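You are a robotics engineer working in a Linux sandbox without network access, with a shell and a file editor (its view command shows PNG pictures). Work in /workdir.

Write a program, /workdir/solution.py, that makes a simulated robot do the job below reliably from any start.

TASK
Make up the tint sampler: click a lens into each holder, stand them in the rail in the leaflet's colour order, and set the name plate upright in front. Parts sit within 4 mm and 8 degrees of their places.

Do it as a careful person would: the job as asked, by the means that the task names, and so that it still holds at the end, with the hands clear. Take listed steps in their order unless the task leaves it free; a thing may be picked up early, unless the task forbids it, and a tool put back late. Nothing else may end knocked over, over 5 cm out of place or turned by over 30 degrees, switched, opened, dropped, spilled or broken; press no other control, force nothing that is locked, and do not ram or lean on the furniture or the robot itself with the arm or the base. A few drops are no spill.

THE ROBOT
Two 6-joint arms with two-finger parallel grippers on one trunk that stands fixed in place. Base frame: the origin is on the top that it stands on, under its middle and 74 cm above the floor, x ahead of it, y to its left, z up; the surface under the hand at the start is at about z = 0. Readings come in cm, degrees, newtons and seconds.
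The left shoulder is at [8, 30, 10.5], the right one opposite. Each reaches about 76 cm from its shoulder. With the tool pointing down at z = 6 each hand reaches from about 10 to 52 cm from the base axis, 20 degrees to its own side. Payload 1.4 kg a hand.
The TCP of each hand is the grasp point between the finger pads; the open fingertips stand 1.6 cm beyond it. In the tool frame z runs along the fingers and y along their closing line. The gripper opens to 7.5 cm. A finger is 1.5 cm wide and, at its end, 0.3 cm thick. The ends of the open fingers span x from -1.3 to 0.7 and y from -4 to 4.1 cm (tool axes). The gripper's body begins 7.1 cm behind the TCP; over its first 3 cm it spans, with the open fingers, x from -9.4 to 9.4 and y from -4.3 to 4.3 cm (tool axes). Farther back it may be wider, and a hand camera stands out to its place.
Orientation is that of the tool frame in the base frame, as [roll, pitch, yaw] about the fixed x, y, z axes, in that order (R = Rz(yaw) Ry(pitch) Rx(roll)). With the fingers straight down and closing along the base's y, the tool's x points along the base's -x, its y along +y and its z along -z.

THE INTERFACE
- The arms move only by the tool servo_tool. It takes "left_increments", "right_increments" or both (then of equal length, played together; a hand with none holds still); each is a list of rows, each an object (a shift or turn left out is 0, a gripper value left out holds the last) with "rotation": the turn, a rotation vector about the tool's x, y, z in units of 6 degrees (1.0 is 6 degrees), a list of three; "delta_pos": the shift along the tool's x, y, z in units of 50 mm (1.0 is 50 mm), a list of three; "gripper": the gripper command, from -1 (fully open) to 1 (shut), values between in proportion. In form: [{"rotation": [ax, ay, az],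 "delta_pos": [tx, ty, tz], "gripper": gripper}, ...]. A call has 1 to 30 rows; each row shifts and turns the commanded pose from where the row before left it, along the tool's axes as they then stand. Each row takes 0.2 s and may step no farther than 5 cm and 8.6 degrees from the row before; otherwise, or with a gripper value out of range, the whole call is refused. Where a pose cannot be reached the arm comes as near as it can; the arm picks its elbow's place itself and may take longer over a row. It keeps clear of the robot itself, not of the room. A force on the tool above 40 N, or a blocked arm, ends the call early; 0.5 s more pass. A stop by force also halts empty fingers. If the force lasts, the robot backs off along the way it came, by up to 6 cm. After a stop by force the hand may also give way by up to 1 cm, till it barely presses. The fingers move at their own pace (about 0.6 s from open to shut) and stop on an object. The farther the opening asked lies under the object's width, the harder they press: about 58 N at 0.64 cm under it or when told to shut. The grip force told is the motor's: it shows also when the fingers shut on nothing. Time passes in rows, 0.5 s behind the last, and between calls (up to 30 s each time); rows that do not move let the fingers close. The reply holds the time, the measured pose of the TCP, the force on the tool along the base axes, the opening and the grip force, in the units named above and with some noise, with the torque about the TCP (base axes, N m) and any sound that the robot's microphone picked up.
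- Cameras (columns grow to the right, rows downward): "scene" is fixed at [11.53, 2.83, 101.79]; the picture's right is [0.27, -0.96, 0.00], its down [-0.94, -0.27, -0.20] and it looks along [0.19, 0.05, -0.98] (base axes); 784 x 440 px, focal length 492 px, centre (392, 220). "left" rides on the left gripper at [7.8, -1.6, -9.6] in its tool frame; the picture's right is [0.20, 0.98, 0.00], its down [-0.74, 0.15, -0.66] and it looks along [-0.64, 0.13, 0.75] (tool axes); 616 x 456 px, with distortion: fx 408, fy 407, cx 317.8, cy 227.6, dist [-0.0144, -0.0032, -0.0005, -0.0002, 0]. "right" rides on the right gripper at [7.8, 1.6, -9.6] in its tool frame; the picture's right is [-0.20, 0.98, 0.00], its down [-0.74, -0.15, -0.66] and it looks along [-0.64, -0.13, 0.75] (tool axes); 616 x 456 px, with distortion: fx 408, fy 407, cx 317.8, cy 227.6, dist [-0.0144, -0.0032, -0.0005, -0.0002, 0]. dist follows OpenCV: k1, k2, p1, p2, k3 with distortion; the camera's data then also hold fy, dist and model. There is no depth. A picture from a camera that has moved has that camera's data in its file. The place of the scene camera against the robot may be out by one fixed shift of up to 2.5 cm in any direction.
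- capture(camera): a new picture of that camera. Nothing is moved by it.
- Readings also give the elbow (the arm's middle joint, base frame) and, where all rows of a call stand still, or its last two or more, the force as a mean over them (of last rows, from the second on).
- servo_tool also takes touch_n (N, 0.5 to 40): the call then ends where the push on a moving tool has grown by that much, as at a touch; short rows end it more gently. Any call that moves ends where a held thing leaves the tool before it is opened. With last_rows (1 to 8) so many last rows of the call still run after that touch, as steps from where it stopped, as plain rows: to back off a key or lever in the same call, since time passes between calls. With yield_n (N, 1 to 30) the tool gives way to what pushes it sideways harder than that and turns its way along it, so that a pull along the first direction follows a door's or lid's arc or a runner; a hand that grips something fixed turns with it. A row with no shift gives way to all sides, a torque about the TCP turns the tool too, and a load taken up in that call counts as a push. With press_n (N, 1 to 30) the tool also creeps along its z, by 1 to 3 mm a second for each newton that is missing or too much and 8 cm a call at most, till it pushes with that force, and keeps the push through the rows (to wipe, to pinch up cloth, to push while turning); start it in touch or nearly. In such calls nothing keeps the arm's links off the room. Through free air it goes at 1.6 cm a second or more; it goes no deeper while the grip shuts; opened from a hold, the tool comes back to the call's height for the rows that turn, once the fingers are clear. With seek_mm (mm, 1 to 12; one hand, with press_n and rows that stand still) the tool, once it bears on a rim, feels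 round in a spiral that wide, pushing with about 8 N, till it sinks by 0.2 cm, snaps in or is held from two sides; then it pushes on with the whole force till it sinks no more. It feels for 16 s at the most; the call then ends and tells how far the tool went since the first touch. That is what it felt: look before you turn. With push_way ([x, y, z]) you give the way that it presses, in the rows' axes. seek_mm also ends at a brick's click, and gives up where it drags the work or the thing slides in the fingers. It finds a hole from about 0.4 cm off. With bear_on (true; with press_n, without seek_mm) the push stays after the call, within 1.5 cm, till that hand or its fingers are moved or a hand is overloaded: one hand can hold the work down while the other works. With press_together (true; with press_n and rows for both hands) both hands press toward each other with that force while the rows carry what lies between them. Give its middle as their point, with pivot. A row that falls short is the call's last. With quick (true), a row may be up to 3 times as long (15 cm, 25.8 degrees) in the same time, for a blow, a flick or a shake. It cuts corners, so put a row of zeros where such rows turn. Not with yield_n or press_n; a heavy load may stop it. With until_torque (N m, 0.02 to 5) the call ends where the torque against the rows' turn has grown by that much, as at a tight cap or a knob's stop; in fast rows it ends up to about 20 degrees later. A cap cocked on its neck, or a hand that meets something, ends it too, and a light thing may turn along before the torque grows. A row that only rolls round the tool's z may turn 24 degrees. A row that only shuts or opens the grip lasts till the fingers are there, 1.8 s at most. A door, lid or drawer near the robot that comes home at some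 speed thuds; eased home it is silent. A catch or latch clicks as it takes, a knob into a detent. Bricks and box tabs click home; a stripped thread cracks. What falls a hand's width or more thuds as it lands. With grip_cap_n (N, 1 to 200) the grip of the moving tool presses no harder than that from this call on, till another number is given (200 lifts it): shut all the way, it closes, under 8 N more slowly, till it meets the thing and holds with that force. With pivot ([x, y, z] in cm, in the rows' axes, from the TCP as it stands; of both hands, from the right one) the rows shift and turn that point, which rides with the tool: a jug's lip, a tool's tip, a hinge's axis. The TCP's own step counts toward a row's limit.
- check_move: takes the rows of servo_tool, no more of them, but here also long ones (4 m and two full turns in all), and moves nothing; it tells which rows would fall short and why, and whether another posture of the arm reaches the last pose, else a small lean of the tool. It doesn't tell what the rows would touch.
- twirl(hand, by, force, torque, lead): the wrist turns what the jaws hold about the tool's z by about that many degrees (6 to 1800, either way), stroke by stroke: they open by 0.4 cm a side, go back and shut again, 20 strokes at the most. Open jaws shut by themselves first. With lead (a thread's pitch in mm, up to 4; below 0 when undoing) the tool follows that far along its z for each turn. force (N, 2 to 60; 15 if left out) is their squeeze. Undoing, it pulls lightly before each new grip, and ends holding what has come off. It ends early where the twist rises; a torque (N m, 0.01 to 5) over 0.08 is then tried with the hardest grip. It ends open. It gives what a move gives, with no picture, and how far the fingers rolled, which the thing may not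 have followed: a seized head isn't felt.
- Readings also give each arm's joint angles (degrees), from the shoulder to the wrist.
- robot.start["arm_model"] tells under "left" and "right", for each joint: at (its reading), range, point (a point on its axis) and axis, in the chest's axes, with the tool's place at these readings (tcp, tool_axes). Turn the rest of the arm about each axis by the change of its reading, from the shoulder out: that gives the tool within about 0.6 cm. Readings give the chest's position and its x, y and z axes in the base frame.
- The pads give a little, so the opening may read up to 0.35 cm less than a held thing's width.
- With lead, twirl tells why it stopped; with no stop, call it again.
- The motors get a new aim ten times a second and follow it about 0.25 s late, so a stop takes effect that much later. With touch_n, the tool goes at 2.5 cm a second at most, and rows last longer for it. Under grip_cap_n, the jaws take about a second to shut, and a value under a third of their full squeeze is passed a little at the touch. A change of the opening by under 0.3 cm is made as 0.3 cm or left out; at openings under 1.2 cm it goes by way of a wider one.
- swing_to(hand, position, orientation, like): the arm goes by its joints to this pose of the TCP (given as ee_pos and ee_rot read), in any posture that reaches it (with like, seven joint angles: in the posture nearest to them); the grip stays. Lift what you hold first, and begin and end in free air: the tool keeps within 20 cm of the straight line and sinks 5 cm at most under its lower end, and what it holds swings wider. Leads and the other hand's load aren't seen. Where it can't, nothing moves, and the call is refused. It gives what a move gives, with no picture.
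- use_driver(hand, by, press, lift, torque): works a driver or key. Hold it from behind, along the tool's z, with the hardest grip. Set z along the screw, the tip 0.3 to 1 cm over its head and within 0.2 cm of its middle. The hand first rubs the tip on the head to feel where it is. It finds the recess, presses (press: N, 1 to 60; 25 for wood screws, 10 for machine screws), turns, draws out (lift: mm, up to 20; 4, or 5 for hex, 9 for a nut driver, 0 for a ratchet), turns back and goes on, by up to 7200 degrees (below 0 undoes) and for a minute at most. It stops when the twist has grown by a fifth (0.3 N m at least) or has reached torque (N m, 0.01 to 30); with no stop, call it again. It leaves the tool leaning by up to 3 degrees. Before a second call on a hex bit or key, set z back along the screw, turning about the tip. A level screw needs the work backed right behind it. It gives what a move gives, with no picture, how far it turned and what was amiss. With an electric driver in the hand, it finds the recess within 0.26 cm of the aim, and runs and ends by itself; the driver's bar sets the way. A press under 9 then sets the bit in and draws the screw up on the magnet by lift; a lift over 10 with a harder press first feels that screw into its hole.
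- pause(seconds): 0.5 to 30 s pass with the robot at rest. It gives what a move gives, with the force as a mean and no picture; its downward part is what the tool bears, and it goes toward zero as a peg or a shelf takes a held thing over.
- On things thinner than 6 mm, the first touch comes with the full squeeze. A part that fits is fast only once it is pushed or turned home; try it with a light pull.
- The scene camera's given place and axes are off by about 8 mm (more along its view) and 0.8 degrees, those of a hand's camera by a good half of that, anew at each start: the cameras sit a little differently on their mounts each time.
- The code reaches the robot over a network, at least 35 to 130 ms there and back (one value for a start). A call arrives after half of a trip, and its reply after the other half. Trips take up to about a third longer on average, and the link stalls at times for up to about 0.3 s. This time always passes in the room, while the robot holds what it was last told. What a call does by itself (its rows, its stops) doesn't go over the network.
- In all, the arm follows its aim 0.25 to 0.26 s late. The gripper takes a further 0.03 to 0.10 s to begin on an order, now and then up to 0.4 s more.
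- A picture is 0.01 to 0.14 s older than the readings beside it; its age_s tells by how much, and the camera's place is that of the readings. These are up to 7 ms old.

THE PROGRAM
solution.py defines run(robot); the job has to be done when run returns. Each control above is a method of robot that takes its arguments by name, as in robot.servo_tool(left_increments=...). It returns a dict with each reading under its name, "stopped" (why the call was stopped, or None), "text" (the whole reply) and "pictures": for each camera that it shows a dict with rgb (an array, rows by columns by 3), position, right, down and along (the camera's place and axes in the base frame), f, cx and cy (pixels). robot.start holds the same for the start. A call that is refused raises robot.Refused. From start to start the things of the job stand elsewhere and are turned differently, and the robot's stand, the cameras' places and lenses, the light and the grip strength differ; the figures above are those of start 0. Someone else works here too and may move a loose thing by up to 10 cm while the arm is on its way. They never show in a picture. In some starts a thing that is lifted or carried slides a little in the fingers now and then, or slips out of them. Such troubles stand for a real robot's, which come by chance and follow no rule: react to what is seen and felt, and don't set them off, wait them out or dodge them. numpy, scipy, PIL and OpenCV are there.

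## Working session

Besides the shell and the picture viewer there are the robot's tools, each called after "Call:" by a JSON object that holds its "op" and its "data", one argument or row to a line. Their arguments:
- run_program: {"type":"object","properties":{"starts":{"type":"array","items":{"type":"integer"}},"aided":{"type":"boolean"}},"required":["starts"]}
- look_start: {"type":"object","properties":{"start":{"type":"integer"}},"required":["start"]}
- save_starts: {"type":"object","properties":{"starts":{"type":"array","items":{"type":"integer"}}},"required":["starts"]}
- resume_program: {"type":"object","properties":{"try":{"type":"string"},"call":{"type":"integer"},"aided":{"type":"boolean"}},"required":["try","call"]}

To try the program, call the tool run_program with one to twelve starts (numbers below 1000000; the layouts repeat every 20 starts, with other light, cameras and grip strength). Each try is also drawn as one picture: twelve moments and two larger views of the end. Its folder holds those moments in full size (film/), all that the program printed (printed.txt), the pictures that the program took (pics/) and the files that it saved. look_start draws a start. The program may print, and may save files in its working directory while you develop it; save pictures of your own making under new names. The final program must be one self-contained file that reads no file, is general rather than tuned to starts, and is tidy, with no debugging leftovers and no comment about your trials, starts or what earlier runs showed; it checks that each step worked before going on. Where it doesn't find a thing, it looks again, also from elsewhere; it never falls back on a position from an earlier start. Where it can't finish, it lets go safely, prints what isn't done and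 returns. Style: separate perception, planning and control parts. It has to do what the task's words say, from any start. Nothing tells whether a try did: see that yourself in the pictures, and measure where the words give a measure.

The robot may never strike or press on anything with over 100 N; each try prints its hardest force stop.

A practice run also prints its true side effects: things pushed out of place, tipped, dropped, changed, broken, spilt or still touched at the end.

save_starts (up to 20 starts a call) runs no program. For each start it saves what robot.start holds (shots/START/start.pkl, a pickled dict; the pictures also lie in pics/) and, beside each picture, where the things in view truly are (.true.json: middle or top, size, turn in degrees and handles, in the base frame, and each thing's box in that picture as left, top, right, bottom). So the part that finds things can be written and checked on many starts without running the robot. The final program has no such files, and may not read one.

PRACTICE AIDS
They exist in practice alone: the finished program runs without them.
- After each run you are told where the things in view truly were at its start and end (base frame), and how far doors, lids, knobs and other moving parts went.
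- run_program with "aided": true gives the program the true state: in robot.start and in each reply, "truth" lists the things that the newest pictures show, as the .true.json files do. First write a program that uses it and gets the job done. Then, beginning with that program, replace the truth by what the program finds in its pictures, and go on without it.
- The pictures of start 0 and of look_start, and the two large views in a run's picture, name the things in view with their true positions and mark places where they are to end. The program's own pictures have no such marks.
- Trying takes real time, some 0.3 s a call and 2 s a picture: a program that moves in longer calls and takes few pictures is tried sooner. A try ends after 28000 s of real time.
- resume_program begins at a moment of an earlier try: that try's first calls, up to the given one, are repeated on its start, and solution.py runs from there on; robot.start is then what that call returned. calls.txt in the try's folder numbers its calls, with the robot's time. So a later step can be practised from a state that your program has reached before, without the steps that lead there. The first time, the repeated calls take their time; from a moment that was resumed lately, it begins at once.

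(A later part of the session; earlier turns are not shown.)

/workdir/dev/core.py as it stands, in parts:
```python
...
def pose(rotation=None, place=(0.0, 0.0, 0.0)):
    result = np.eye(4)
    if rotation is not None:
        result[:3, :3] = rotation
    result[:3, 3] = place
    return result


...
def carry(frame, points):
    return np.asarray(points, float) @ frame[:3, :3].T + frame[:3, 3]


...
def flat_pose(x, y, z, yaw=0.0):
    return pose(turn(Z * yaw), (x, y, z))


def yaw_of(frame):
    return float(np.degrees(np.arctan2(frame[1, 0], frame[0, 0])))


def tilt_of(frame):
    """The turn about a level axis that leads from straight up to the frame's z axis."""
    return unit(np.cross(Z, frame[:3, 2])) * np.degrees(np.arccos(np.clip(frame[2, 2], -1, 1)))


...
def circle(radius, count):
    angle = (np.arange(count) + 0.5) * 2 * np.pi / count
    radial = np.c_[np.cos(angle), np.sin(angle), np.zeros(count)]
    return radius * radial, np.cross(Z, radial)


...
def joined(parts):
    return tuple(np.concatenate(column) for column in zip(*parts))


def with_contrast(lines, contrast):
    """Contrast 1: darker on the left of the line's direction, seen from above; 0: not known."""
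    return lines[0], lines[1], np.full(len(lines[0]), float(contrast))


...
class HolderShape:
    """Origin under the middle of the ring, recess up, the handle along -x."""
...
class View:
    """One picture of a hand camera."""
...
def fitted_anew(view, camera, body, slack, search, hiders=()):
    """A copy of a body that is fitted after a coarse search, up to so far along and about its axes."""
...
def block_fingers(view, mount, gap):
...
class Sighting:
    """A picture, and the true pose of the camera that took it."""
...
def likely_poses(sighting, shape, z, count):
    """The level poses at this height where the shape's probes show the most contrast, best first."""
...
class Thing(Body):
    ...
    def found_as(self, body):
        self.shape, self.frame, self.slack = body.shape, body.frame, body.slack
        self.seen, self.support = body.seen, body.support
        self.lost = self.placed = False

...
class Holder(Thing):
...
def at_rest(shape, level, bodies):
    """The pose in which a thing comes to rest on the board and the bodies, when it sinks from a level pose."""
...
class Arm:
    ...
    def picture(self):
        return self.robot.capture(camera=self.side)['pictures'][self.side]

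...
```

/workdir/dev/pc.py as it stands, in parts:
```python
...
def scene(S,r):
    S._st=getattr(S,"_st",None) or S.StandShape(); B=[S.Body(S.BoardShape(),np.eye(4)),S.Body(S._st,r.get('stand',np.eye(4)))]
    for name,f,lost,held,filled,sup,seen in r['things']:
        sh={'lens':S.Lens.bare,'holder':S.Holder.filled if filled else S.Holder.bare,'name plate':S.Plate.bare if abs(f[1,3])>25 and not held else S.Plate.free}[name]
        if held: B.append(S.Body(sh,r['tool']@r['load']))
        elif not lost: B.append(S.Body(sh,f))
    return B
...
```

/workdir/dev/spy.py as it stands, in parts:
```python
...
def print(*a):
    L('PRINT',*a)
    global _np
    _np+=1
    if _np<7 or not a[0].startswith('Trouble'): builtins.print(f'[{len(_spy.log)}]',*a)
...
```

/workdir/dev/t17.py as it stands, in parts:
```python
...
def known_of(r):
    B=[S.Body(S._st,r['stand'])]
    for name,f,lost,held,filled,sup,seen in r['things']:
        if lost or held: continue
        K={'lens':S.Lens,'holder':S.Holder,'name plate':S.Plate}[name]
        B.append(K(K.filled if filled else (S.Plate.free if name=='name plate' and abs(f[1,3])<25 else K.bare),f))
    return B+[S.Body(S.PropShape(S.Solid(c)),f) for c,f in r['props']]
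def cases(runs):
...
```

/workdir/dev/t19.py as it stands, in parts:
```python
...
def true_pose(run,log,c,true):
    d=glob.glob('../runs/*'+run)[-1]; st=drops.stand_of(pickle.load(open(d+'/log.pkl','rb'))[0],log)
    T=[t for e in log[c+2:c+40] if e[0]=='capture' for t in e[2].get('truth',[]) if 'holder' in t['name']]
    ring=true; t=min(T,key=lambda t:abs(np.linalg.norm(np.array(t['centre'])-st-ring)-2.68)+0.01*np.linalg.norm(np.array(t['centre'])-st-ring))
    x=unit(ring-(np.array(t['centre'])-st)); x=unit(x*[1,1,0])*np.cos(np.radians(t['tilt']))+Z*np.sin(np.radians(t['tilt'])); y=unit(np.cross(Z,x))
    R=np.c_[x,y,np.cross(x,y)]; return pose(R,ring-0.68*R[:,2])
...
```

View /workdir/dev/m1.png

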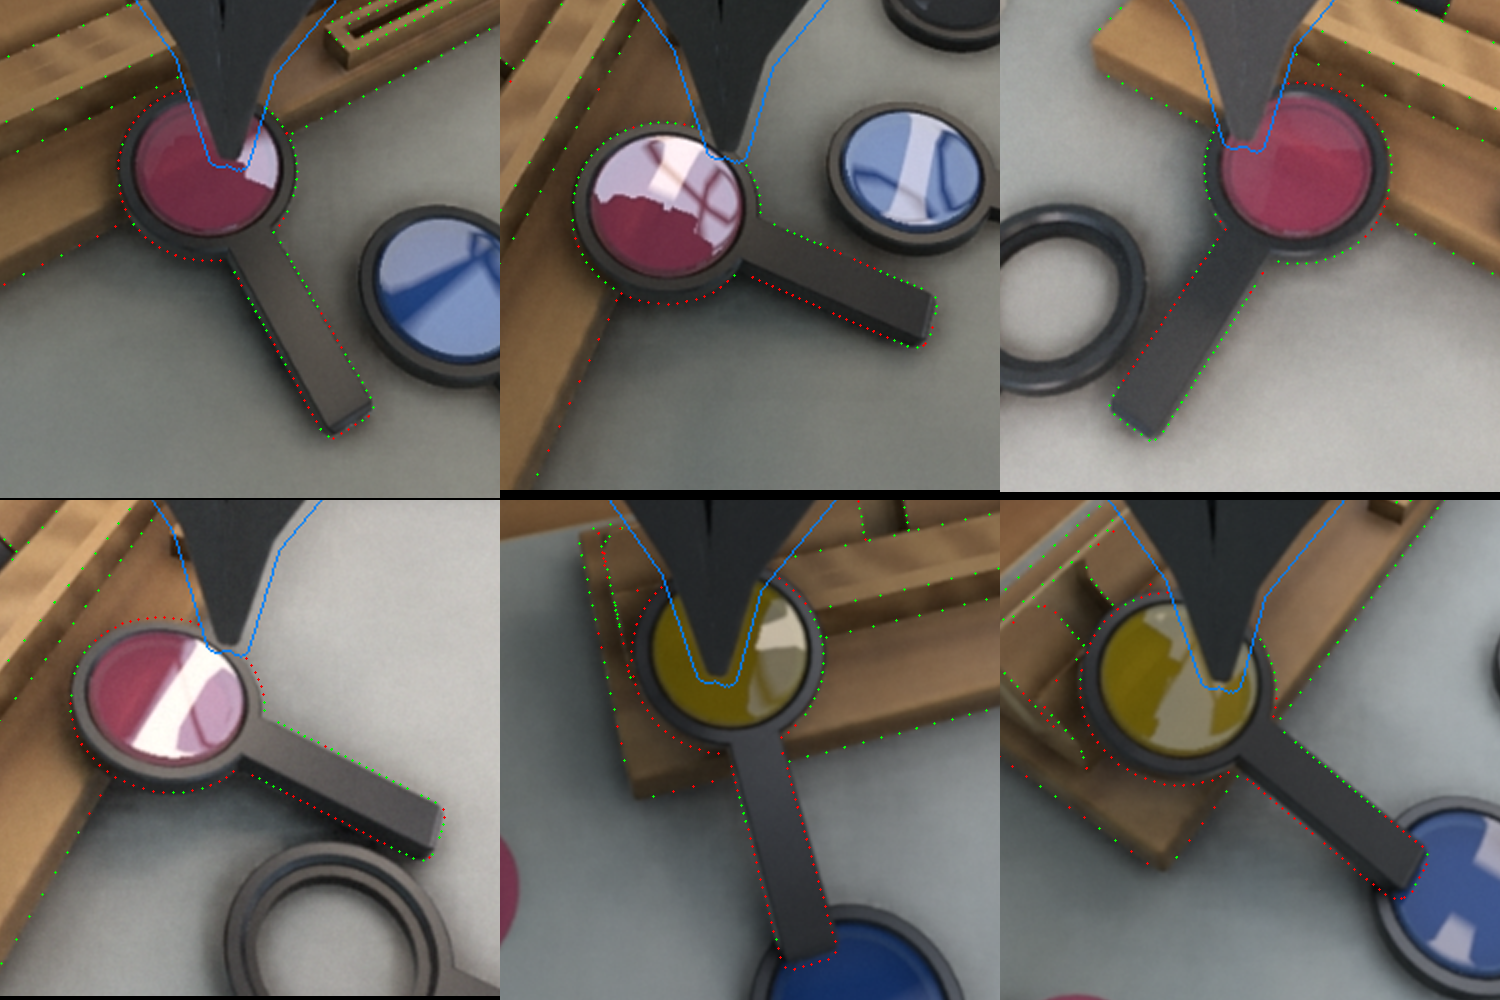

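```bash
cd /workdir/dev && export OMP_NUM_THREADS=1 OPENBLAS_NUM_THREADS=1 && cat > t21.py <<'EOF'
import sys,copy,numpy as np,pc,core as S,t17,t19,time
from core import *
np.set_printoptions(precision=2,suppress=True,linewidth=200)
for run,F,log,c,kind,at,true,tilt,rs in t17.cases(sys.argv[1:]):
    if kind=='lens': continue
    r=rs[0]; pc.scene(S,r); known=t17.known_of(r); T=t19.true_pose(run,log,c,true); t0=time.time()
    b=carry(T,Holder.filled.balance); lev=flat_pose(*b,yaw_of(T))@pose(place=-Holder.filled.balance)
    R=at_rest(Holder.filled,lev,known); print(run[-3:],c,'true',T[:3,3],tilt,'rest',R[:3,3],tilt_of(R),'%.3f'%(time.time()-t0))
EOF
python3 t21.py 025_start230 025_start231 025_start232 025_start234 025_start235
```

```text
230 552 true [-6.37  7.11  2.96] 20 rest [-6.31  7.16  2.81] [-18.67 -12.5    0.  ] 0.005
231 565 true [-5.57 12.7   2.43] 11 rest [-5.57 12.69  2.35] [  0.41 -10.28   0.  ] 0.005
231 746 true [ -5.16 -11.89   2.53] 12 rest [ -5.15 -11.89   2.42] [ -0.53 -10.78   0.  ] 0.005
231 929 true [-10.38 -10.59   2.33] 10 rest [-10.36 -10.58   1.7 ] [0. 0. 0.] 0.005
232 773 true [-6.23 -7.31  2.97] 23 rest [-6.15 -7.37  2.92] [ 17.95 -13.28   0.  ] 0.005
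232 1155 true [-4.49  6.36  3.15] 18 rest [-4.49  6.37  3.51] [ -5.64 -17.37   0.  ] 0.005
234 640 true [-4.87 -6.14  3.06] 20 rest [-4.85 -6.17  3.35] [  4.17 -17.5    0.  ] 0.005
234 808 true [-5.77 12.6   2.43] 11 rest [-5.77 12.59  2.34] [ -0.39 -10.23   0.  ] 0.004
235 508 true [-3.07 17.6   4.46] 20 rest [-3.06 17.6   4.4 ] [  0.03 -18.91   0.  ] 0.005
235 870 true [ -3.86 -14.39   3.67] 21 rest [ -3.85 -14.39   3.77] [  0.83 -19.97   0.  ] 0.005
235 1051 true [-6.51  3.78  3.05] 16 rest [-6.5   3.77  2.97] [ -0.12 -14.62   0.  ] 0.005
235 1232 true [-6.13  7.27  3.58] 24 rest [-6.    7.28  3.02] [-16.22  -6.11   0.  ] 0.004
```

```bash
cd /workdir/dev && export OMP_NUM_THREADS=1 OPENBLAS_NUM_THREADS=1 && cat > t18.py <<'EOF'
import sys,copy,numpy as np,pc,core as S,t17,time
from core import *
def bright(v):
    v=copy.copy(v); v.smooth=np.dstack([v.smooth.max(2)]*3); v.paleness=np.log(v.smooth[...,0]+15); return v
class Rimmed(HolderShape):
    def edges(s,eye): return joined([HolderShape.edges(s,eye),with_contrast((s.rim[0]+Z*0.78,-s.rim[1]),1)])
    rim=circle(2.1,48)
RIM=Rimmed(True)
def variant(sighting, thing, known, shape, searches, slack, heights=(1.7,2.6,3.5,4.5)):
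    kind, fits = type(thing), []
    for z in heights:
        for level in likely_poses(sighting, thing.shape, z, kind.count + 2):
            if np.linalg.norm((level - thing.frame)[:2, 3]) < 8 and not any(type(k) is kind and np.linalg.norm((k.frame-level)[:2,3])<1.5 for k in known):
                trial = kind(shape, level)
                for search in searches:
                    trial.frame=at_rest(shape, flat_pose(*carry(trial.frame,shape.balance),yaw_of(trial.frame))@pose(place=-shape.balance), known)
                    trial.found_as(fitted_anew(sighting.view, sighting.camera, trial, slack, search, known))
                fits.append(trial)
    return sorted(fits, key=lambda fit: -fit.support)
SE=[(1.2,1.2,0,0,0,15),(0.8,0.8,0,0,0,8),(0.4,0.4,0,0,0,4)]
V={'a':(Holder.filled,SE,(.1,.1,.02,.5,.5,1)),'b':(RIM,SE,(.1,.1,.02,.5,.5,1)),'c':(RIM,SE,(.1,.1,.1,2,2,1))}
for run,F,log,c,kind,at,true,tilt,rs in t17.cases(sys.argv[1:]):
    if kind=='lens' or c in (929,1232): continue
    rows={k:[] for k in V}
    for r in rs:
        v=S.View(pc.picture(F,log,r['call'])); S.block_fingers(v,r['mount'],r['gap']); pc.scene(S,r); g=S.Sighting(bright(v),r['tool']@r['mount'])
        t=Holder(Holder.filled,flat_pose(*at)); known=t17.known_of(r)
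        for k,a in V.items():
            fits=variant(g,t,known,*a); err=lambda f:np.linalg.norm(carry(f.frame,[0,0,0.68])-true)
            f=next((f for f in fits if err(f)<0.6 and f.seen>=40),None); b=next((f for f in fits if err(f)>=0.6 and f.seen>=40),None)
            rows[k].append(('  -    ' if f is None else f"t{np.linalg.norm(tilt_of(f.frame)):02.0f} {f.support:.2f}")+('/    ' if b is None else f'/{b.support:.2f}'))
    print(run[-3:],c,tilt,' | '.join(k+' '+' '.join(x) for k,x in rows.items()),flush=True)
EOF
(python3 t18.py 025_start230 025_start231 025_start232 > o1.txt 2>&1 & python3 t18.py 025_start234 025_start235 > o2.txt 2>&1; wait; cat o1.txt o2.txt)
```

```text
230 552 20 a t20 0.82/0.61 t23 0.73/0.53 t15 0.66/0.73 | b t23 0.65/0.57 t20 0.76/0.37 t15 0.63/0.80 | c t25 0.87/0.79 t20 0.80/0.32 t22 0.78/0.86
231 565 11 a t28 0.35/0.44 t10 0.47/0.47   -    /0.69 | b t11 0.63/0.30 t11 0.57/0.36   -    /0.70 | c t14 0.64/0.55 t14 0.62/0.38   -    /0.79
231 746 12 a t30 0.39/0.34   -    /0.49 t29 0.27/0.48 | b t32 0.25/0.28 t29 0.36/0.44 t12 0.83/0.48 | c t32 0.27/0.28 t28 0.39/0.49 t13 0.79/0.73
232 773 23 a t14 0.37/0.55 t23 0.91/0.36 t21 0.94/0.45 | b t15 0.33/0.34 t15 0.43/0.26 t21 0.80/0.46 | c t14 0.34/0.39 t11 0.46/0.31 t22 0.79/0.71
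232 1155 18 a t43 0.26/0.37 t05 0.37/0.42 t18 0.49/0.44 | b t43 0.20/0.29 t08 0.39/0.41   -    /0.39 | c t40 0.20/0.43 t05 0.42/0.39   -    /0.41
234 640 20 a t43 0.41/0.50 t44 0.26/0.49 t13 0.59/0.48 | b t42 0.45/0.48 t42 0.28/0.25 t13 0.48/0.34 | c t40 0.43/0.63 t41 0.31/0.27 t20 0.72/0.34
234 808 11 a t11 0.74/0.54 t25 0.36/0.39   -    /0.34 | b t11 0.70/0.37 t25 0.42/0.40   -    /0.32 | c t13 0.76/0.42 t20 0.55/0.35   -    /0.32
235 508 20 a   -    /0.44   -    /0.49 t20 0.74/0.19 | b   -    /0.36   -    /0.50 t20 0.79/0.15 | c   -    /0.26 t32 0.51/0.27 t20 0.80/0.13
235 870 21 a t20 0.95/     t21 0.71/0.53 t21 0.82/0.25 | b t21 0.33/     t19 0.43/0.28 t21 0.64/0.15 | c t20 0.34/     t19 0.51/0.32 t20 0.72/0.16
235 1051 16 a   -    /0.31   -    /0.52 t15 0.78/0.26 | b   -    /0.56   -    /0.59 t15 0.78/0.19 | c   -    /0.55   -    /0.58 t15 0.78/0.21
```

```bash
cd /workdir/dev && ls && wc -l p*.py && cat mk.sh
```

```text
a1.py
a2.py
a4.py
a5.py
aims.py
ba1.py
bak015
cam0.py
caps.py
cl.py
core.py
d1.pkl
d1.py
d1q.pkl
d1s.pkl
d2.py
d3.py
dbg.py
drop.py
drops.py
ds.py
e1.py
e2.py
e3.py
e4.py
e5.py
e6.py
e7.py
ed.py
f1.py
f2.py
f3.py
fingers.pkl
fr.pkl
fr.py
fr2.py
g1.py
g2.py
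g3.py
g4.py
g5.py
g6.py
g7.py
g8.py
h1.py
i1.py
ins.py
jt.py
k1.py
k2.py
k3.py
k4.py
k5.py
k6.py
keep.py
lg.sh
li.py
lib0.py
m1.png
m2.png
m207.png
mk.sh
mkres.sh
mont.py
o1.txt
o2.txt
only_plate.py
ov.py
ov0.png
ov12.png
ov18.png
ov6.png
p1_geom.py
p2_shapes.py
p35_model.py
p3_view.py
p4_find.py
p5_leaflet.py
p65_moves.py
p6_plan.py
p7_control.py
p8_job.py
pc.py
pl.sh
probe.py
r11.pkl
replay.py
resume.py
rm.py
rm2.py
rp.py
rp2.py
spy.py
state.py
t1.py
t10.py
t11.py
t12.py
t13.py
t14.py
t15.py
t16.py
t17.py
t18.py
t19.py
t2.py
t20.py
t21.py
t3.py
t4.py
t5.py
t6.py
t7.py
t8.py
t9.py
tr.py
v0.py
v1.py
v2.py
x0.py
z.png
zm.py
zoom.py
    95 p1_geom.py
   396 p2_shapes.py
   157 p35_model.py
   257 p3_view.py
   472 p4_find.py
    58 p5_leaflet.py
   193 p65_moves.py
   137 p6_plan.py
   245 p7_control.py
   482 p8_job.py
    27 pc.py
    10 probe.py
  2529 total
#!/bin/bash
# builds core.py from the parts; with arguments also ../solution.py = core + those files
cd /workdir/dev; cat p1_geom.py p2_shapes.py p3_view.py p35_model.py p4_find.py $(ls p5_*.py 2>/dev/null) p6_plan.py p65_moves.py p7_control.py $(ls p8_*.py 2>/dev/null) > core.py
if [ -n "$1" ]; then cat core.py "$@" > ../solution.py; fi
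```

```bash
cd /workdir/dev && cat p1_geom.py p2_shapes.py
```

```text
"""Make up the tint sampler: lenses into holders, holders into the rail, name plate in front.

Lengths are in cm and angles in degrees unless a name says otherwise.  A pose is a 4x4 matrix.
The file has four parts: shapes of the things, perception, planning and control, and the job itself.
"""
import contextlib
import copy
import itertools
from collections import namedtuple

import cv2
import numpy as np
from scipy import ndimage
from scipy.optimize import least_squares, linear_sum_assignment, linprog
from scipy.spatial import ConvexHull
from scipy.spatial.transform import Rotation


# ======================================================================================
# Geometry
# ======================================================================================

X, Y, Z = np.eye(3)


def pose(rotation=None, place=(0.0, 0.0, 0.0)):
    result = np.eye(4)
    if rotation is not None:
        result[:3, :3] = rotation
    result[:3, 3] = place
    return result


def turn(vector):
    """Rotation matrix of a rotation vector in degrees."""
    return cv2.Rodrigues(np.radians(np.asarray(vector, float)))[0]


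def turn_of(rotation):
    return np.degrees(Rotation.from_matrix(rotation).as_rotvec())


def inverse(frame):
    return pose(frame[:3, :3].T, -frame[:3, :3].T @ frame[:3, 3])


def carry(frame, points):
    return np.asarray(points, float) @ frame[:3, :3].T + frame[:3, 3]


def shifted(frame, shift):
    return pose(frame[:3, :3], frame[:3, 3] + shift)


def nudged(frame, step):
    """The frame shifted by step[:3] and turned about its origin by step[3:], both in its own axes."""
    return frame @ pose(turn(step[3:]), step[:3])


def step_between(first, second):
    """The step that nudges the first frame into the second."""
    between = inverse(first) @ second
    return np.r_[between[:3, 3], turn_of(between[:3, :3])]


def flat_pose(x, y, z, yaw=0.0):
    return pose(turn(Z * yaw), (x, y, z))


def yaw_of(frame):
    return float(np.degrees(np.arctan2(frame[1, 0], frame[0, 0])))


def tilt_of(frame):
    """The turn about a level axis that leads from straight up to the frame's z axis."""
    return unit(np.cross(Z, frame[:3, 2])) * np.degrees(np.arccos(np.clip(frame[2, 2], -1, 1)))


def wrapped(angle, period=360.0):
    return (angle + period / 2) % period - period / 2


def unit(vectors):
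    vectors = np.asarray(vectors, float)
    return vectors / np.maximum(np.linalg.norm(vectors, axis=-1, keepdims=True), 1e-9)


def sample_line(start, end, spacing, margin=0.0):
    """Evenly spread points on a line and the line's direction at each."""
    start, end = np.asarray(start, float), np.asarray(end, float)
    length = np.linalg.norm(end - start)
    count = max(1, int(round((length - 2 * margin) / spacing)))
    along = margin + (np.arange(count) + 0.5) / count * (length - 2 * margin)
    way = (end - start) / length
    return start + along[:, None] * way, np.tile(way, (count, 1))


# ======================================================================================
# Shapes of the things
# ======================================================================================

BOARD_HALF = (14.5, 40.0)
BOARD_FACE_HALF = (14.32, 39.83)
BOARD_TOP = 0.9
PEDESTAL_TOP = 2.1
PEDESTAL_RADIUS = 1.3

LENS_RADIUS = 2.09
LENS_THICKNESS = 0.4
LENS_RIM = 0.29

RING_RADIUS = 2.64
RING_HOLE = 1.87
RING_MOUTH = 2.28
RING_LEDGE = 0.476
HOLDER_THICKNESS = 0.8
HANDLE_HALF_WIDTH = 0.696
HANDLE_END = 7.98
HANDLE_FOOT = 0.02
HANDLE_TOP = 0.745
TAPER = (0.205, 0.126, 0.06)
RING_BEVEL = 0.092
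FOOT_BEVEL = 0.052
GLANCING = 0.15

PLATE_HALF_LENGTH = 6.0
PLATE_HALF_THICKNESS = 0.15
PLATE_HEIGHT = 3.4
STRIPE = (3.05, 3.37)
STRIPE_HALF_LENGTH = 5.956
REST_HALF = (6.59, 0.8)
REST_HEIGHT = 0.99

# The stand's frame lies on the table under its middle, x away from the robot and y along the rail.
# All places are given in that frame as it is at the start.
SLOTS = 7
STAND_BEHIND_BOARD_MIDDLE = 7.5
BASE_HALF = (4.95, 20.97)
BASE_TOP = 2.5
BASE_BEVEL = 0.08
BASE_FOOT = 0.05
RAIL_HALF_LENGTH = 20.31
RAIL_FRONT = -1.9
SLOT_PITCH = 5.8
SLOT_HALF_WIDTH = 0.735
SLOT_CHAMFER = 0.38
SLOT_FLOOR = 2.08
FRONT_WALL_END = 3.28
BACK_WALL_END = 5.08
BACK_WALL_FACE = 2.79
BACK_WALL_REAR = 1.97
FRONT_WALL_FACE = 3.63
FRONT_WALL_OUTSIDE = 4.24
PLATE_SLOT_X = -4.0
PLATE_BOX_HALF = (0.71, 6.71)
PLATE_MOUTH_HALF = (0.35, 6.22)
PLATE_BOX_TOP = 3.49

# The slots lean back by 45 degrees: SLOT_UP runs up a slot, SLOT_OUT out of its back wall.
SLOT_UP = unit([1.0, 0.0, 1.0])
SLOT_OUT = unit([-1.0, 0.0, 1.0])

# A finger's outline in the tool frame, y counted outward from half the opening.
FINGER_OUTLINE = np.array([[-4.21, 0.10, -3.0], [-0.65, -0.04, 1.24], [0.59, -0.02, 1.46],
                           [0.73, 0.21, 1.40], [0.81, 0.65, -1.42], [0.87, 1.46, -3.5]])
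PAD_OUTLINE = np.array([[0.81, 0, -1.42], [0.73, 0, 1.4], [0.6, 0, 1.48], [-0.58, 0, 1.48], [-4.21, 0, -3.0]])
FINGER_ROOT = np.array([[0.9, 2.75, -6.2], [0.9, 2.85, -9.0], [0.9, 0.2, -9.0], [-6.0, 0.2, -5.0]])


class Solid:
    """A convex body that hides what lies behind it."""

    def __init__(self, corners):
        self.corners = np.asarray(corners, float)
        self.planes = np.unique(ConvexHull(corners).equations.round(6), axis=0)

    def distance(self, points):
        """How far the nearest of the points keeps off, at the least; negative inside."""
        return (points @ self.planes[:, :3].T + self.planes[:, 3]).max(1).min()

    def tops(self, frame, places):
        """How high the solid, set at this pose, reaches over each place; zero where it is not there."""
        planes = self.planes @ inverse(frame)
        at_table, is_roof = places[:, :2] @ planes[:, :2].T + planes[:, 3], planes[:, 2] > 0.01
        top = (-at_table[:, is_roof] / planes[is_roof, 2]).min(1)
        return top * ((at_table + np.outer(top, planes[:, 2])).max(1) < 1e-3)

    def hides(self, eye, points, grown=-0.03):
        at_eye = self.planes[:, :3] @ eye + self.planes[:, 3] - grown
        at_point = points @ self.planes[:, :3].T + self.planes[:, 3] - grown
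        with np.errstate(divide='ignore', invalid='ignore'):
            crossing = at_eye / (at_eye - at_point)
        enters = np.where((at_eye > 0) & (at_point < 0), crossing, 0.0).max(1)
        leaves = np.where((at_eye < 0) & (at_point > 0), crossing, 1.0).min(1)
        return (enters < leaves) & ~((at_eye > 0) & (at_point > 0)).any(1)


class Outlined(Solid):
    """A convex body that also knows its edges."""

    def __init__(self, corners, spacing):
        super().__init__(corners)
        corners, lines = self.corners, []
        touching = np.abs(corners @ self.planes[:, :3].T + self.planes[:, 3]) < 1e-4
        for first, second in itertools.combinations(range(len(corners)), 2):
            faces = self.planes[touching[first] & touching[second]]
            if len(faces) == 2:
                points, ways = sample_line(corners[first], corners[second], spacing, 0.04)
                left_first = np.cross(faces[0, :3], faces[1, :3]) @ ways[0] > 0
                lines.append((points, ways, np.tile(faces if left_first else faces[::-1], (len(points), 1, 1))))
        self.points, self.ways, self.faces = joined(lines)

    def facing(self, eye):
        """How squarely the eye sees the two faces beside each edge point, as a cosine."""
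        return (self.faces[..., :3] * unit(eye - self.points)[:, None]).sum(2)

    def outline(self, eye, glancing=0.0):
        """The edges against the background, with the body on their left.

        A glossy face that is seen at a glancing angle mirrors the background, and counts as such.
        """
        left, right = (self.facing(eye) > glancing).T
        return self.points[left != right], (self.ways * np.where(left, 1, -1)[:, None])[left != right]

    def creases(self, eye):
        """The edges between two faces that are both well in view."""
        in_view = self.facing(eye).min(1) > 0.05
        return self.points[in_view], self.ways[in_view]


def box_corners(xs, ys, zs):
    return np.array(list(itertools.product(xs, ys, zs)), float)


def block_corners(half, height):
    return box_corners(*np.outer(half, (-1, 1)), (0.0, height))


def circle(radius, count):
    angle = (np.arange(count) + 0.5) * 2 * np.pi / count
    radial = np.c_[np.cos(angle), np.sin(angle), np.zeros(count)]
    return radius * radial, np.cross(Z, radial)


def polygon(corners, spacing, margin=0.0, closed=True):
    corners = [np.asarray(corner, float) for corner in corners]
    ends = zip(corners, corners[1:] + corners[:1]) if closed else zip(corners, corners[1:])
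    return joined([sample_line(start, end, spacing, margin) for start, end in ends])


def rectangle(half, z, spacing, margin=0.0, x=0.0):
    signs = ((1, -1), (1, 1), (-1, 1), (-1, -1))
    return polygon([(x + i * half[0], j * half[1], z) for i, j in signs], spacing, margin)


def joined(parts):
    return tuple(np.concatenate(column) for column in zip(*parts))


def with_contrast(lines, contrast):
    """Contrast 1: darker on the left of the line's direction, seen from above; 0: not known."""
    return lines[0], lines[1], np.full(len(lines[0]), float(contrast))


def unhidden(lines, eye, solid):
    seen = ~solid.hides(eye, lines[0], 0.08)
    return tuple(column[seen] for column in lines)


def wall_silhouette(lines, low, high, eye):
    """The outline of an upright wall: its foot where it faces the eye, else its top."""
    points, ways = lines
    facing = ((eye - points) * np.cross(ways, Z)).sum(1) > 0
    near, far = (low, high) if eye[2] > (low + high) / 2 else (high, low)
    return points + np.where(facing, near, far)[:, None] * Z, ways


def disc(radius, low, high):
    points = circle(radius, 16)[0]
    return Solid(np.r_[points + Z * low, points + Z * high])


def disc_face(radius):
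    return np.concatenate([circle(share * radius, int(40 * share))[0] for share in (0.2, 0.4, 0.6, 0.8, 1.0)])


def beside_line(xs, inner, outer, z):
    """Pairs of points to both sides of a stretch of the x axis."""
    return np.array([[(x, side * inner, z), (x, side * outer, z)] for x in xs for side in (1, -1)])


def around_circle(inner, outer, z):
    radial = circle(1.0, 16)[0]
    return np.stack([inner * radial, outer * radial], 1) + Z * z


# A loose thing's shape has solids, edges, and probes: pairs of points, the first on a dark or tinted
# part of it and the second on the pale board beside it.  Its yaws are those to try when searching.
# One that can fall also has points all over its underside, and the point there on which it would balance.

class LensShape:
    """Origin in the middle of the lens."""

    probes = around_circle(1.7, 2.6, 0.0)
    yaws = (0,)
    balance = -Z * LENS_THICKNESS / 2
    underside = disc_face(LENS_RADIUS) + balance

    def __init__(self):
        self.rim = circle(LENS_RADIUS, 56)
        self.solids = [disc(LENS_RADIUS, -LENS_THICKNESS / 2, LENS_THICKNESS / 2)]

    def edges(self, eye):
        return with_contrast(wall_silhouette(self.rim, -LENS_RIM / 2, LENS_RIM / 2, eye), 1)


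class HolderShape:
    """Origin under the middle of the ring, recess up, the handle along -x."""

    probes = np.r_[around_circle(2.3, 3.5, 0.4), beside_line(np.linspace(-7.4, -3.8, 6), 0.0, 1.5, 0.4)]
    yaws = range(0, 360, 6)
    balance = -X * 1.55
    underside = np.r_[disc_face(RING_RADIUS), box_corners(-np.linspace(RING_RADIUS, HANDLE_END, 16), (-0.6, 0.6), [0])]

    def __init__(self, filled):
        self.filled = filled
        points, ways = circle(RING_RADIUS, 64)
        free = (points[:, 0] > 0) | (np.abs(points[:, 1]) > HANDLE_HALF_WIDTH + 0.15)
        self.outer = points[free], ways[free]
        points, ways = circle(RING_HOLE, 40)
        self.hole = points, -ways
        across, through = np.array([-1, 1]) * HANDLE_HALF_WIDTH, np.array([HANDLE_FOOT, HANDLE_TOP])
        tapered = np.array([1, -1])
        self.handle = Outlined(np.r_[box_corners((-RING_RADIUS, TAPER[0] - HANDLE_END), across, through),
                                     box_corners([-HANDLE_END], across + tapered * TAPER[1],
                                                 through + tapered * TAPER[2])], 0.2)
        self.solids = [self.handle, disc(RING_RADIUS, 0.0, HOLDER_THICKNESS)]

    def edges(self, eye):
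        points, ways = wall_silhouette(self.outer, FOOT_BEVEL, HOLDER_THICKNESS - RING_BEVEL, eye)
        seen = ~self.handle.hides(eye, points)
        parts = [(points[seen], ways[seen])]
        points, ways = self.handle.outline(eye, GLANCING)
        seen = (points[:, 0] < -RING_RADIUS - 0.3) & ~self.solids[1].hides(eye, points, 0.1)
        parts.append((points[seen], ways[seen]))
        if not self.filled:
            points, ways = wall_silhouette(self.hole, 0.0, RING_LEDGE, eye)
            seen = np.ones(len(points), bool)
            for height, radius in ((HOLDER_THICKNESS, RING_MOUTH - 0.1), (RING_LEDGE, RING_HOLE + 0.01)):
                share = (height - points[:, 2]) / (eye[2] - points[:, 2])
                seen &= np.linalg.norm((points + share[:, None] * (eye - points))[:, :2], axis=1) < radius
            parts.append((points[seen], ways[seen]))
        return with_contrast(joined(parts), 1)


class PlateShape:
    """Origin under the middle of the plate, x along it.  Both faces bear lettering and a dark stripe.

    At first the plate stands in a wooden rest, which shows its place better than its own thin ends do.
    """

    probes = beside_line(np.linspace(-5.5, 5.5, 12), 0.3, 2.6, 1.7)
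    yaws = range(-90, 90, 4)

    def __init__(self, in_rest):
        self.plate = Outlined(block_corners((PLATE_HALF_LENGTH, PLATE_HALF_THICKNESS), PLATE_HEIGHT), 0.1)
        self.rest = Outlined(block_corners(REST_HALF, REST_HEIGHT), 0.15) if in_rest else None
        self.solids = [self.plate] + [self.rest] * in_rest

    def edges(self, eye):
        points, ways = self.plate.creases(eye)
        at_ends = np.abs(ways[:, 0]) < 0.5
        parts = [with_contrast(joined([self.plate.outline(eye), (points[at_ends], ways[at_ends])]), 0)]
        if self.rest:
            parts = [unhidden(parts[0], eye, self.rest), unhidden(with_contrast(self.rest.outline(eye), 1), eye, self.plate)]
        side = np.sign(eye[1])
        if abs(eye[1]) > 0.08 * np.linalg.norm(eye):
            corners = [(side * x, side * PLATE_HALF_THICKNESS, z) for x, z in (
                (STRIPE_HALF_LENGTH, STRIPE[0]), (-STRIPE_HALF_LENGTH, STRIPE[0]),
                (-STRIPE_HALF_LENGTH, STRIPE[1]), (STRIPE_HALF_LENGTH, STRIPE[1]))]
            parts.append(with_contrast(polygon(corners, 0.3), 1))
        return joined(parts)


class PropShape:
    """Something fixed that is only in the way: a lens's pedestal, or the block that the plate comes in."""

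    def __init__(self, solid):
        self.solids = [solid]


def in_rail(up, out, y):
    return up * SLOT_UP + out * SLOT_OUT + y * Y


def slot_y(index):
    """Slots are counted from the left, as the robot faces the stand."""
    return ((SLOTS - 1) / 2 - index) * SLOT_PITCH


def slot_place(index):
    """The pose of a holder that is home in its slot."""
    return pose(np.c_[SLOT_UP, Y, SLOT_OUT], in_rail(SLOT_FLOOR + HANDLE_END, BACK_WALL_FACE, slot_y(index)))


PLATE_PLACE = flat_pose(PLATE_SLOT_X, 0.0, BASE_TOP, 90.0)


class BoardShape:
    """The pale board that everything stands on."""

    solids = ()

    def __init__(self):
        points, ways = rectangle(BOARD_FACE_HALF, BOARD_TOP, 1.0, 0.5, -STAND_BEHIND_BOARD_MIDDLE)
        self.border = with_contrast((points, -ways), 1)

    def edges(self, eye):
        return self.border


class StandShape:
    """The base, the rail with its slots, and the slot for the plate."""

    def __init__(self):
        end = RAIL_HALF_LENGTH
        shoulder = np.array([RAIL_FRONT, 0, FRONT_WALL_OUTSIDE / SLOT_OUT[2] + RAIL_FRONT])
        front = [np.array([RAIL_FRONT, 0, BASE_TOP]), shoulder, in_rail(FRONT_WALL_END, FRONT_WALL_OUTSIDE, 0),
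                 in_rail(FRONT_WALL_END, FRONT_WALL_FACE + 0.2, 0)]
        back = [in_rail(BACK_WALL_END, BACK_WALL_FACE, 0), in_rail(BACK_WALL_END, BACK_WALL_REAR, 0)]
        back.append(np.array([back[1][0], 0, BASE_TOP]))
        feet = [np.array([x, 0, BASE_TOP]) for x in (front[3][0], -1.3)]
        self.solids = [Solid(box_corners((-BASE_HALF[0], BASE_HALF[0]), (-BASE_HALF[1], BASE_HALF[1]),
                                         (BOARD_TOP, BASE_TOP))),
                       Solid(box_corners(PLATE_SLOT_X + np.array([-1, 1]) * PLATE_BOX_HALF[0],
                                         (-PLATE_BOX_HALF[1], PLATE_BOX_HALF[1]), (BASE_TOP, PLATE_BOX_TOP))),
                       Solid([p + s * end * Y for p in front + feet[:1] for s in (-1, 1)]),
                       Solid([p + s * end * Y for p in back + feet[1:] for s in (-1, 1)])]
        lines = [sample_line(p - end * Y, p + end * Y, 0.8, 0.3) for p in front[:3] + back[:2]]
        for side in (-1, 1):
            lines.append(polygon([p + side * end * Y for p in front[:3]], 0.3, 0.15, closed=False))
            lines.append(polygon([p + side * end * Y for p in back], 0.3, 0.15, closed=False))
        borders = [end] + [slot_y(i) + s * SLOT_HALF_WIDTH for i in range(SLOTS) for s in (1, -1)] + [-end]
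        for left, right in zip(borders[::2], borders[1::2]):
            side = [(SLOT_FLOOR, left), (BACK_WALL_END - SLOT_CHAMFER, left), (BACK_WALL_END, left - SLOT_CHAMFER),
                    (BACK_WALL_END, right + SLOT_CHAMFER), (BACK_WALL_END - SLOT_CHAMFER, right), (SLOT_FLOOR, right)]
            self.solids.append(Solid([in_rail(up, out, y) for up, y in side
                                      for out in (BACK_WALL_FACE, FRONT_WALL_FACE)]))
            face = [in_rail(up, FRONT_WALL_FACE, y) for up, y in side]
            lines += [polygon(face[:3], 0.25, 0.08, closed=False), sample_line(face[2], face[3], 0.7, 0.2),
                      polygon(face[3:], 0.25, 0.08, closed=False)]
        lines += [rectangle(PLATE_BOX_HALF, PLATE_BOX_TOP, 0.4, 0.15, PLATE_SLOT_X),
                  rectangle(PLATE_MOUTH_HALF, PLATE_BOX_TOP, 0.4, 0.1, PLATE_SLOT_X)]
        self.fixed_lines = with_contrast(joined(lines), 0)
        self.base = rectangle(BASE_HALF, 0.0, 0.6, 0.3)

    def edges(self, eye):
        base = with_contrast(wall_silhouette(self.base, BOARD_TOP + BASE_FOOT, BASE_TOP - BASE_BEVEL, eye), 1)
        points, ways, contrast = joined([self.fixed_lines, base])
        seen = ~np.any([solid.hides(eye, points, -0.12 if i == 0 else -0.03) for i, solid in enumerate(self.solids)], axis=0)
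        return points[seen], ways[seen], contrast[seen]


class FingersShape:
    """Both fingers at one opening, in the tool frame."""

    def __init__(self, gap):
        self.gap = gap
        self.solids = []

    def corners(self, side, outline=FINGER_OUTLINE):
        return (outline + Y * self.gap / 2) * [1, side, 1]

    def edges(self, eye):
        parts = []
        for side in (1, -1):
            corners = self.corners(side)
            inner_face_seen = self.gap > 1.0 and side * eye[1] < self.gap / 2 - 0.7
            for i in range(0 if inner_face_seen else 2, len(corners) - 1):
                points, ways = sample_line(corners[i], corners[i + 1], 0.12 if i == 2 else 0.25, 0.06)
                parts.append((points, -side * ways))
        return with_contrast(joined(parts), 1)


def hand_points(gap):
    """Points on the fingers and on the underside of the gripper's body, in the tool frame."""
    outer_edge = [(-0.65, 0.25, 1.24), (-4.2, 1.3, -3.0)]
    finger = np.r_[polygon(np.r_[FINGER_ROOT[3:], FINGER_OUTLINE, FINGER_ROOT[:1]], 0.6, closed=False)[0],
                   polygon(outer_edge, 0.6, closed=False)[0], FINGER_OUTLINE[1:4], PAD_OUTLINE[3:4], outer_edge[:1]] + Y * gap / 2
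    body = box_corners(np.linspace(-9.4, 9.4, 11), np.linspace(-4.3, 4.3, 5), [-7.1])
    return np.r_[finger, finger * [1, -1, 1], body]
```

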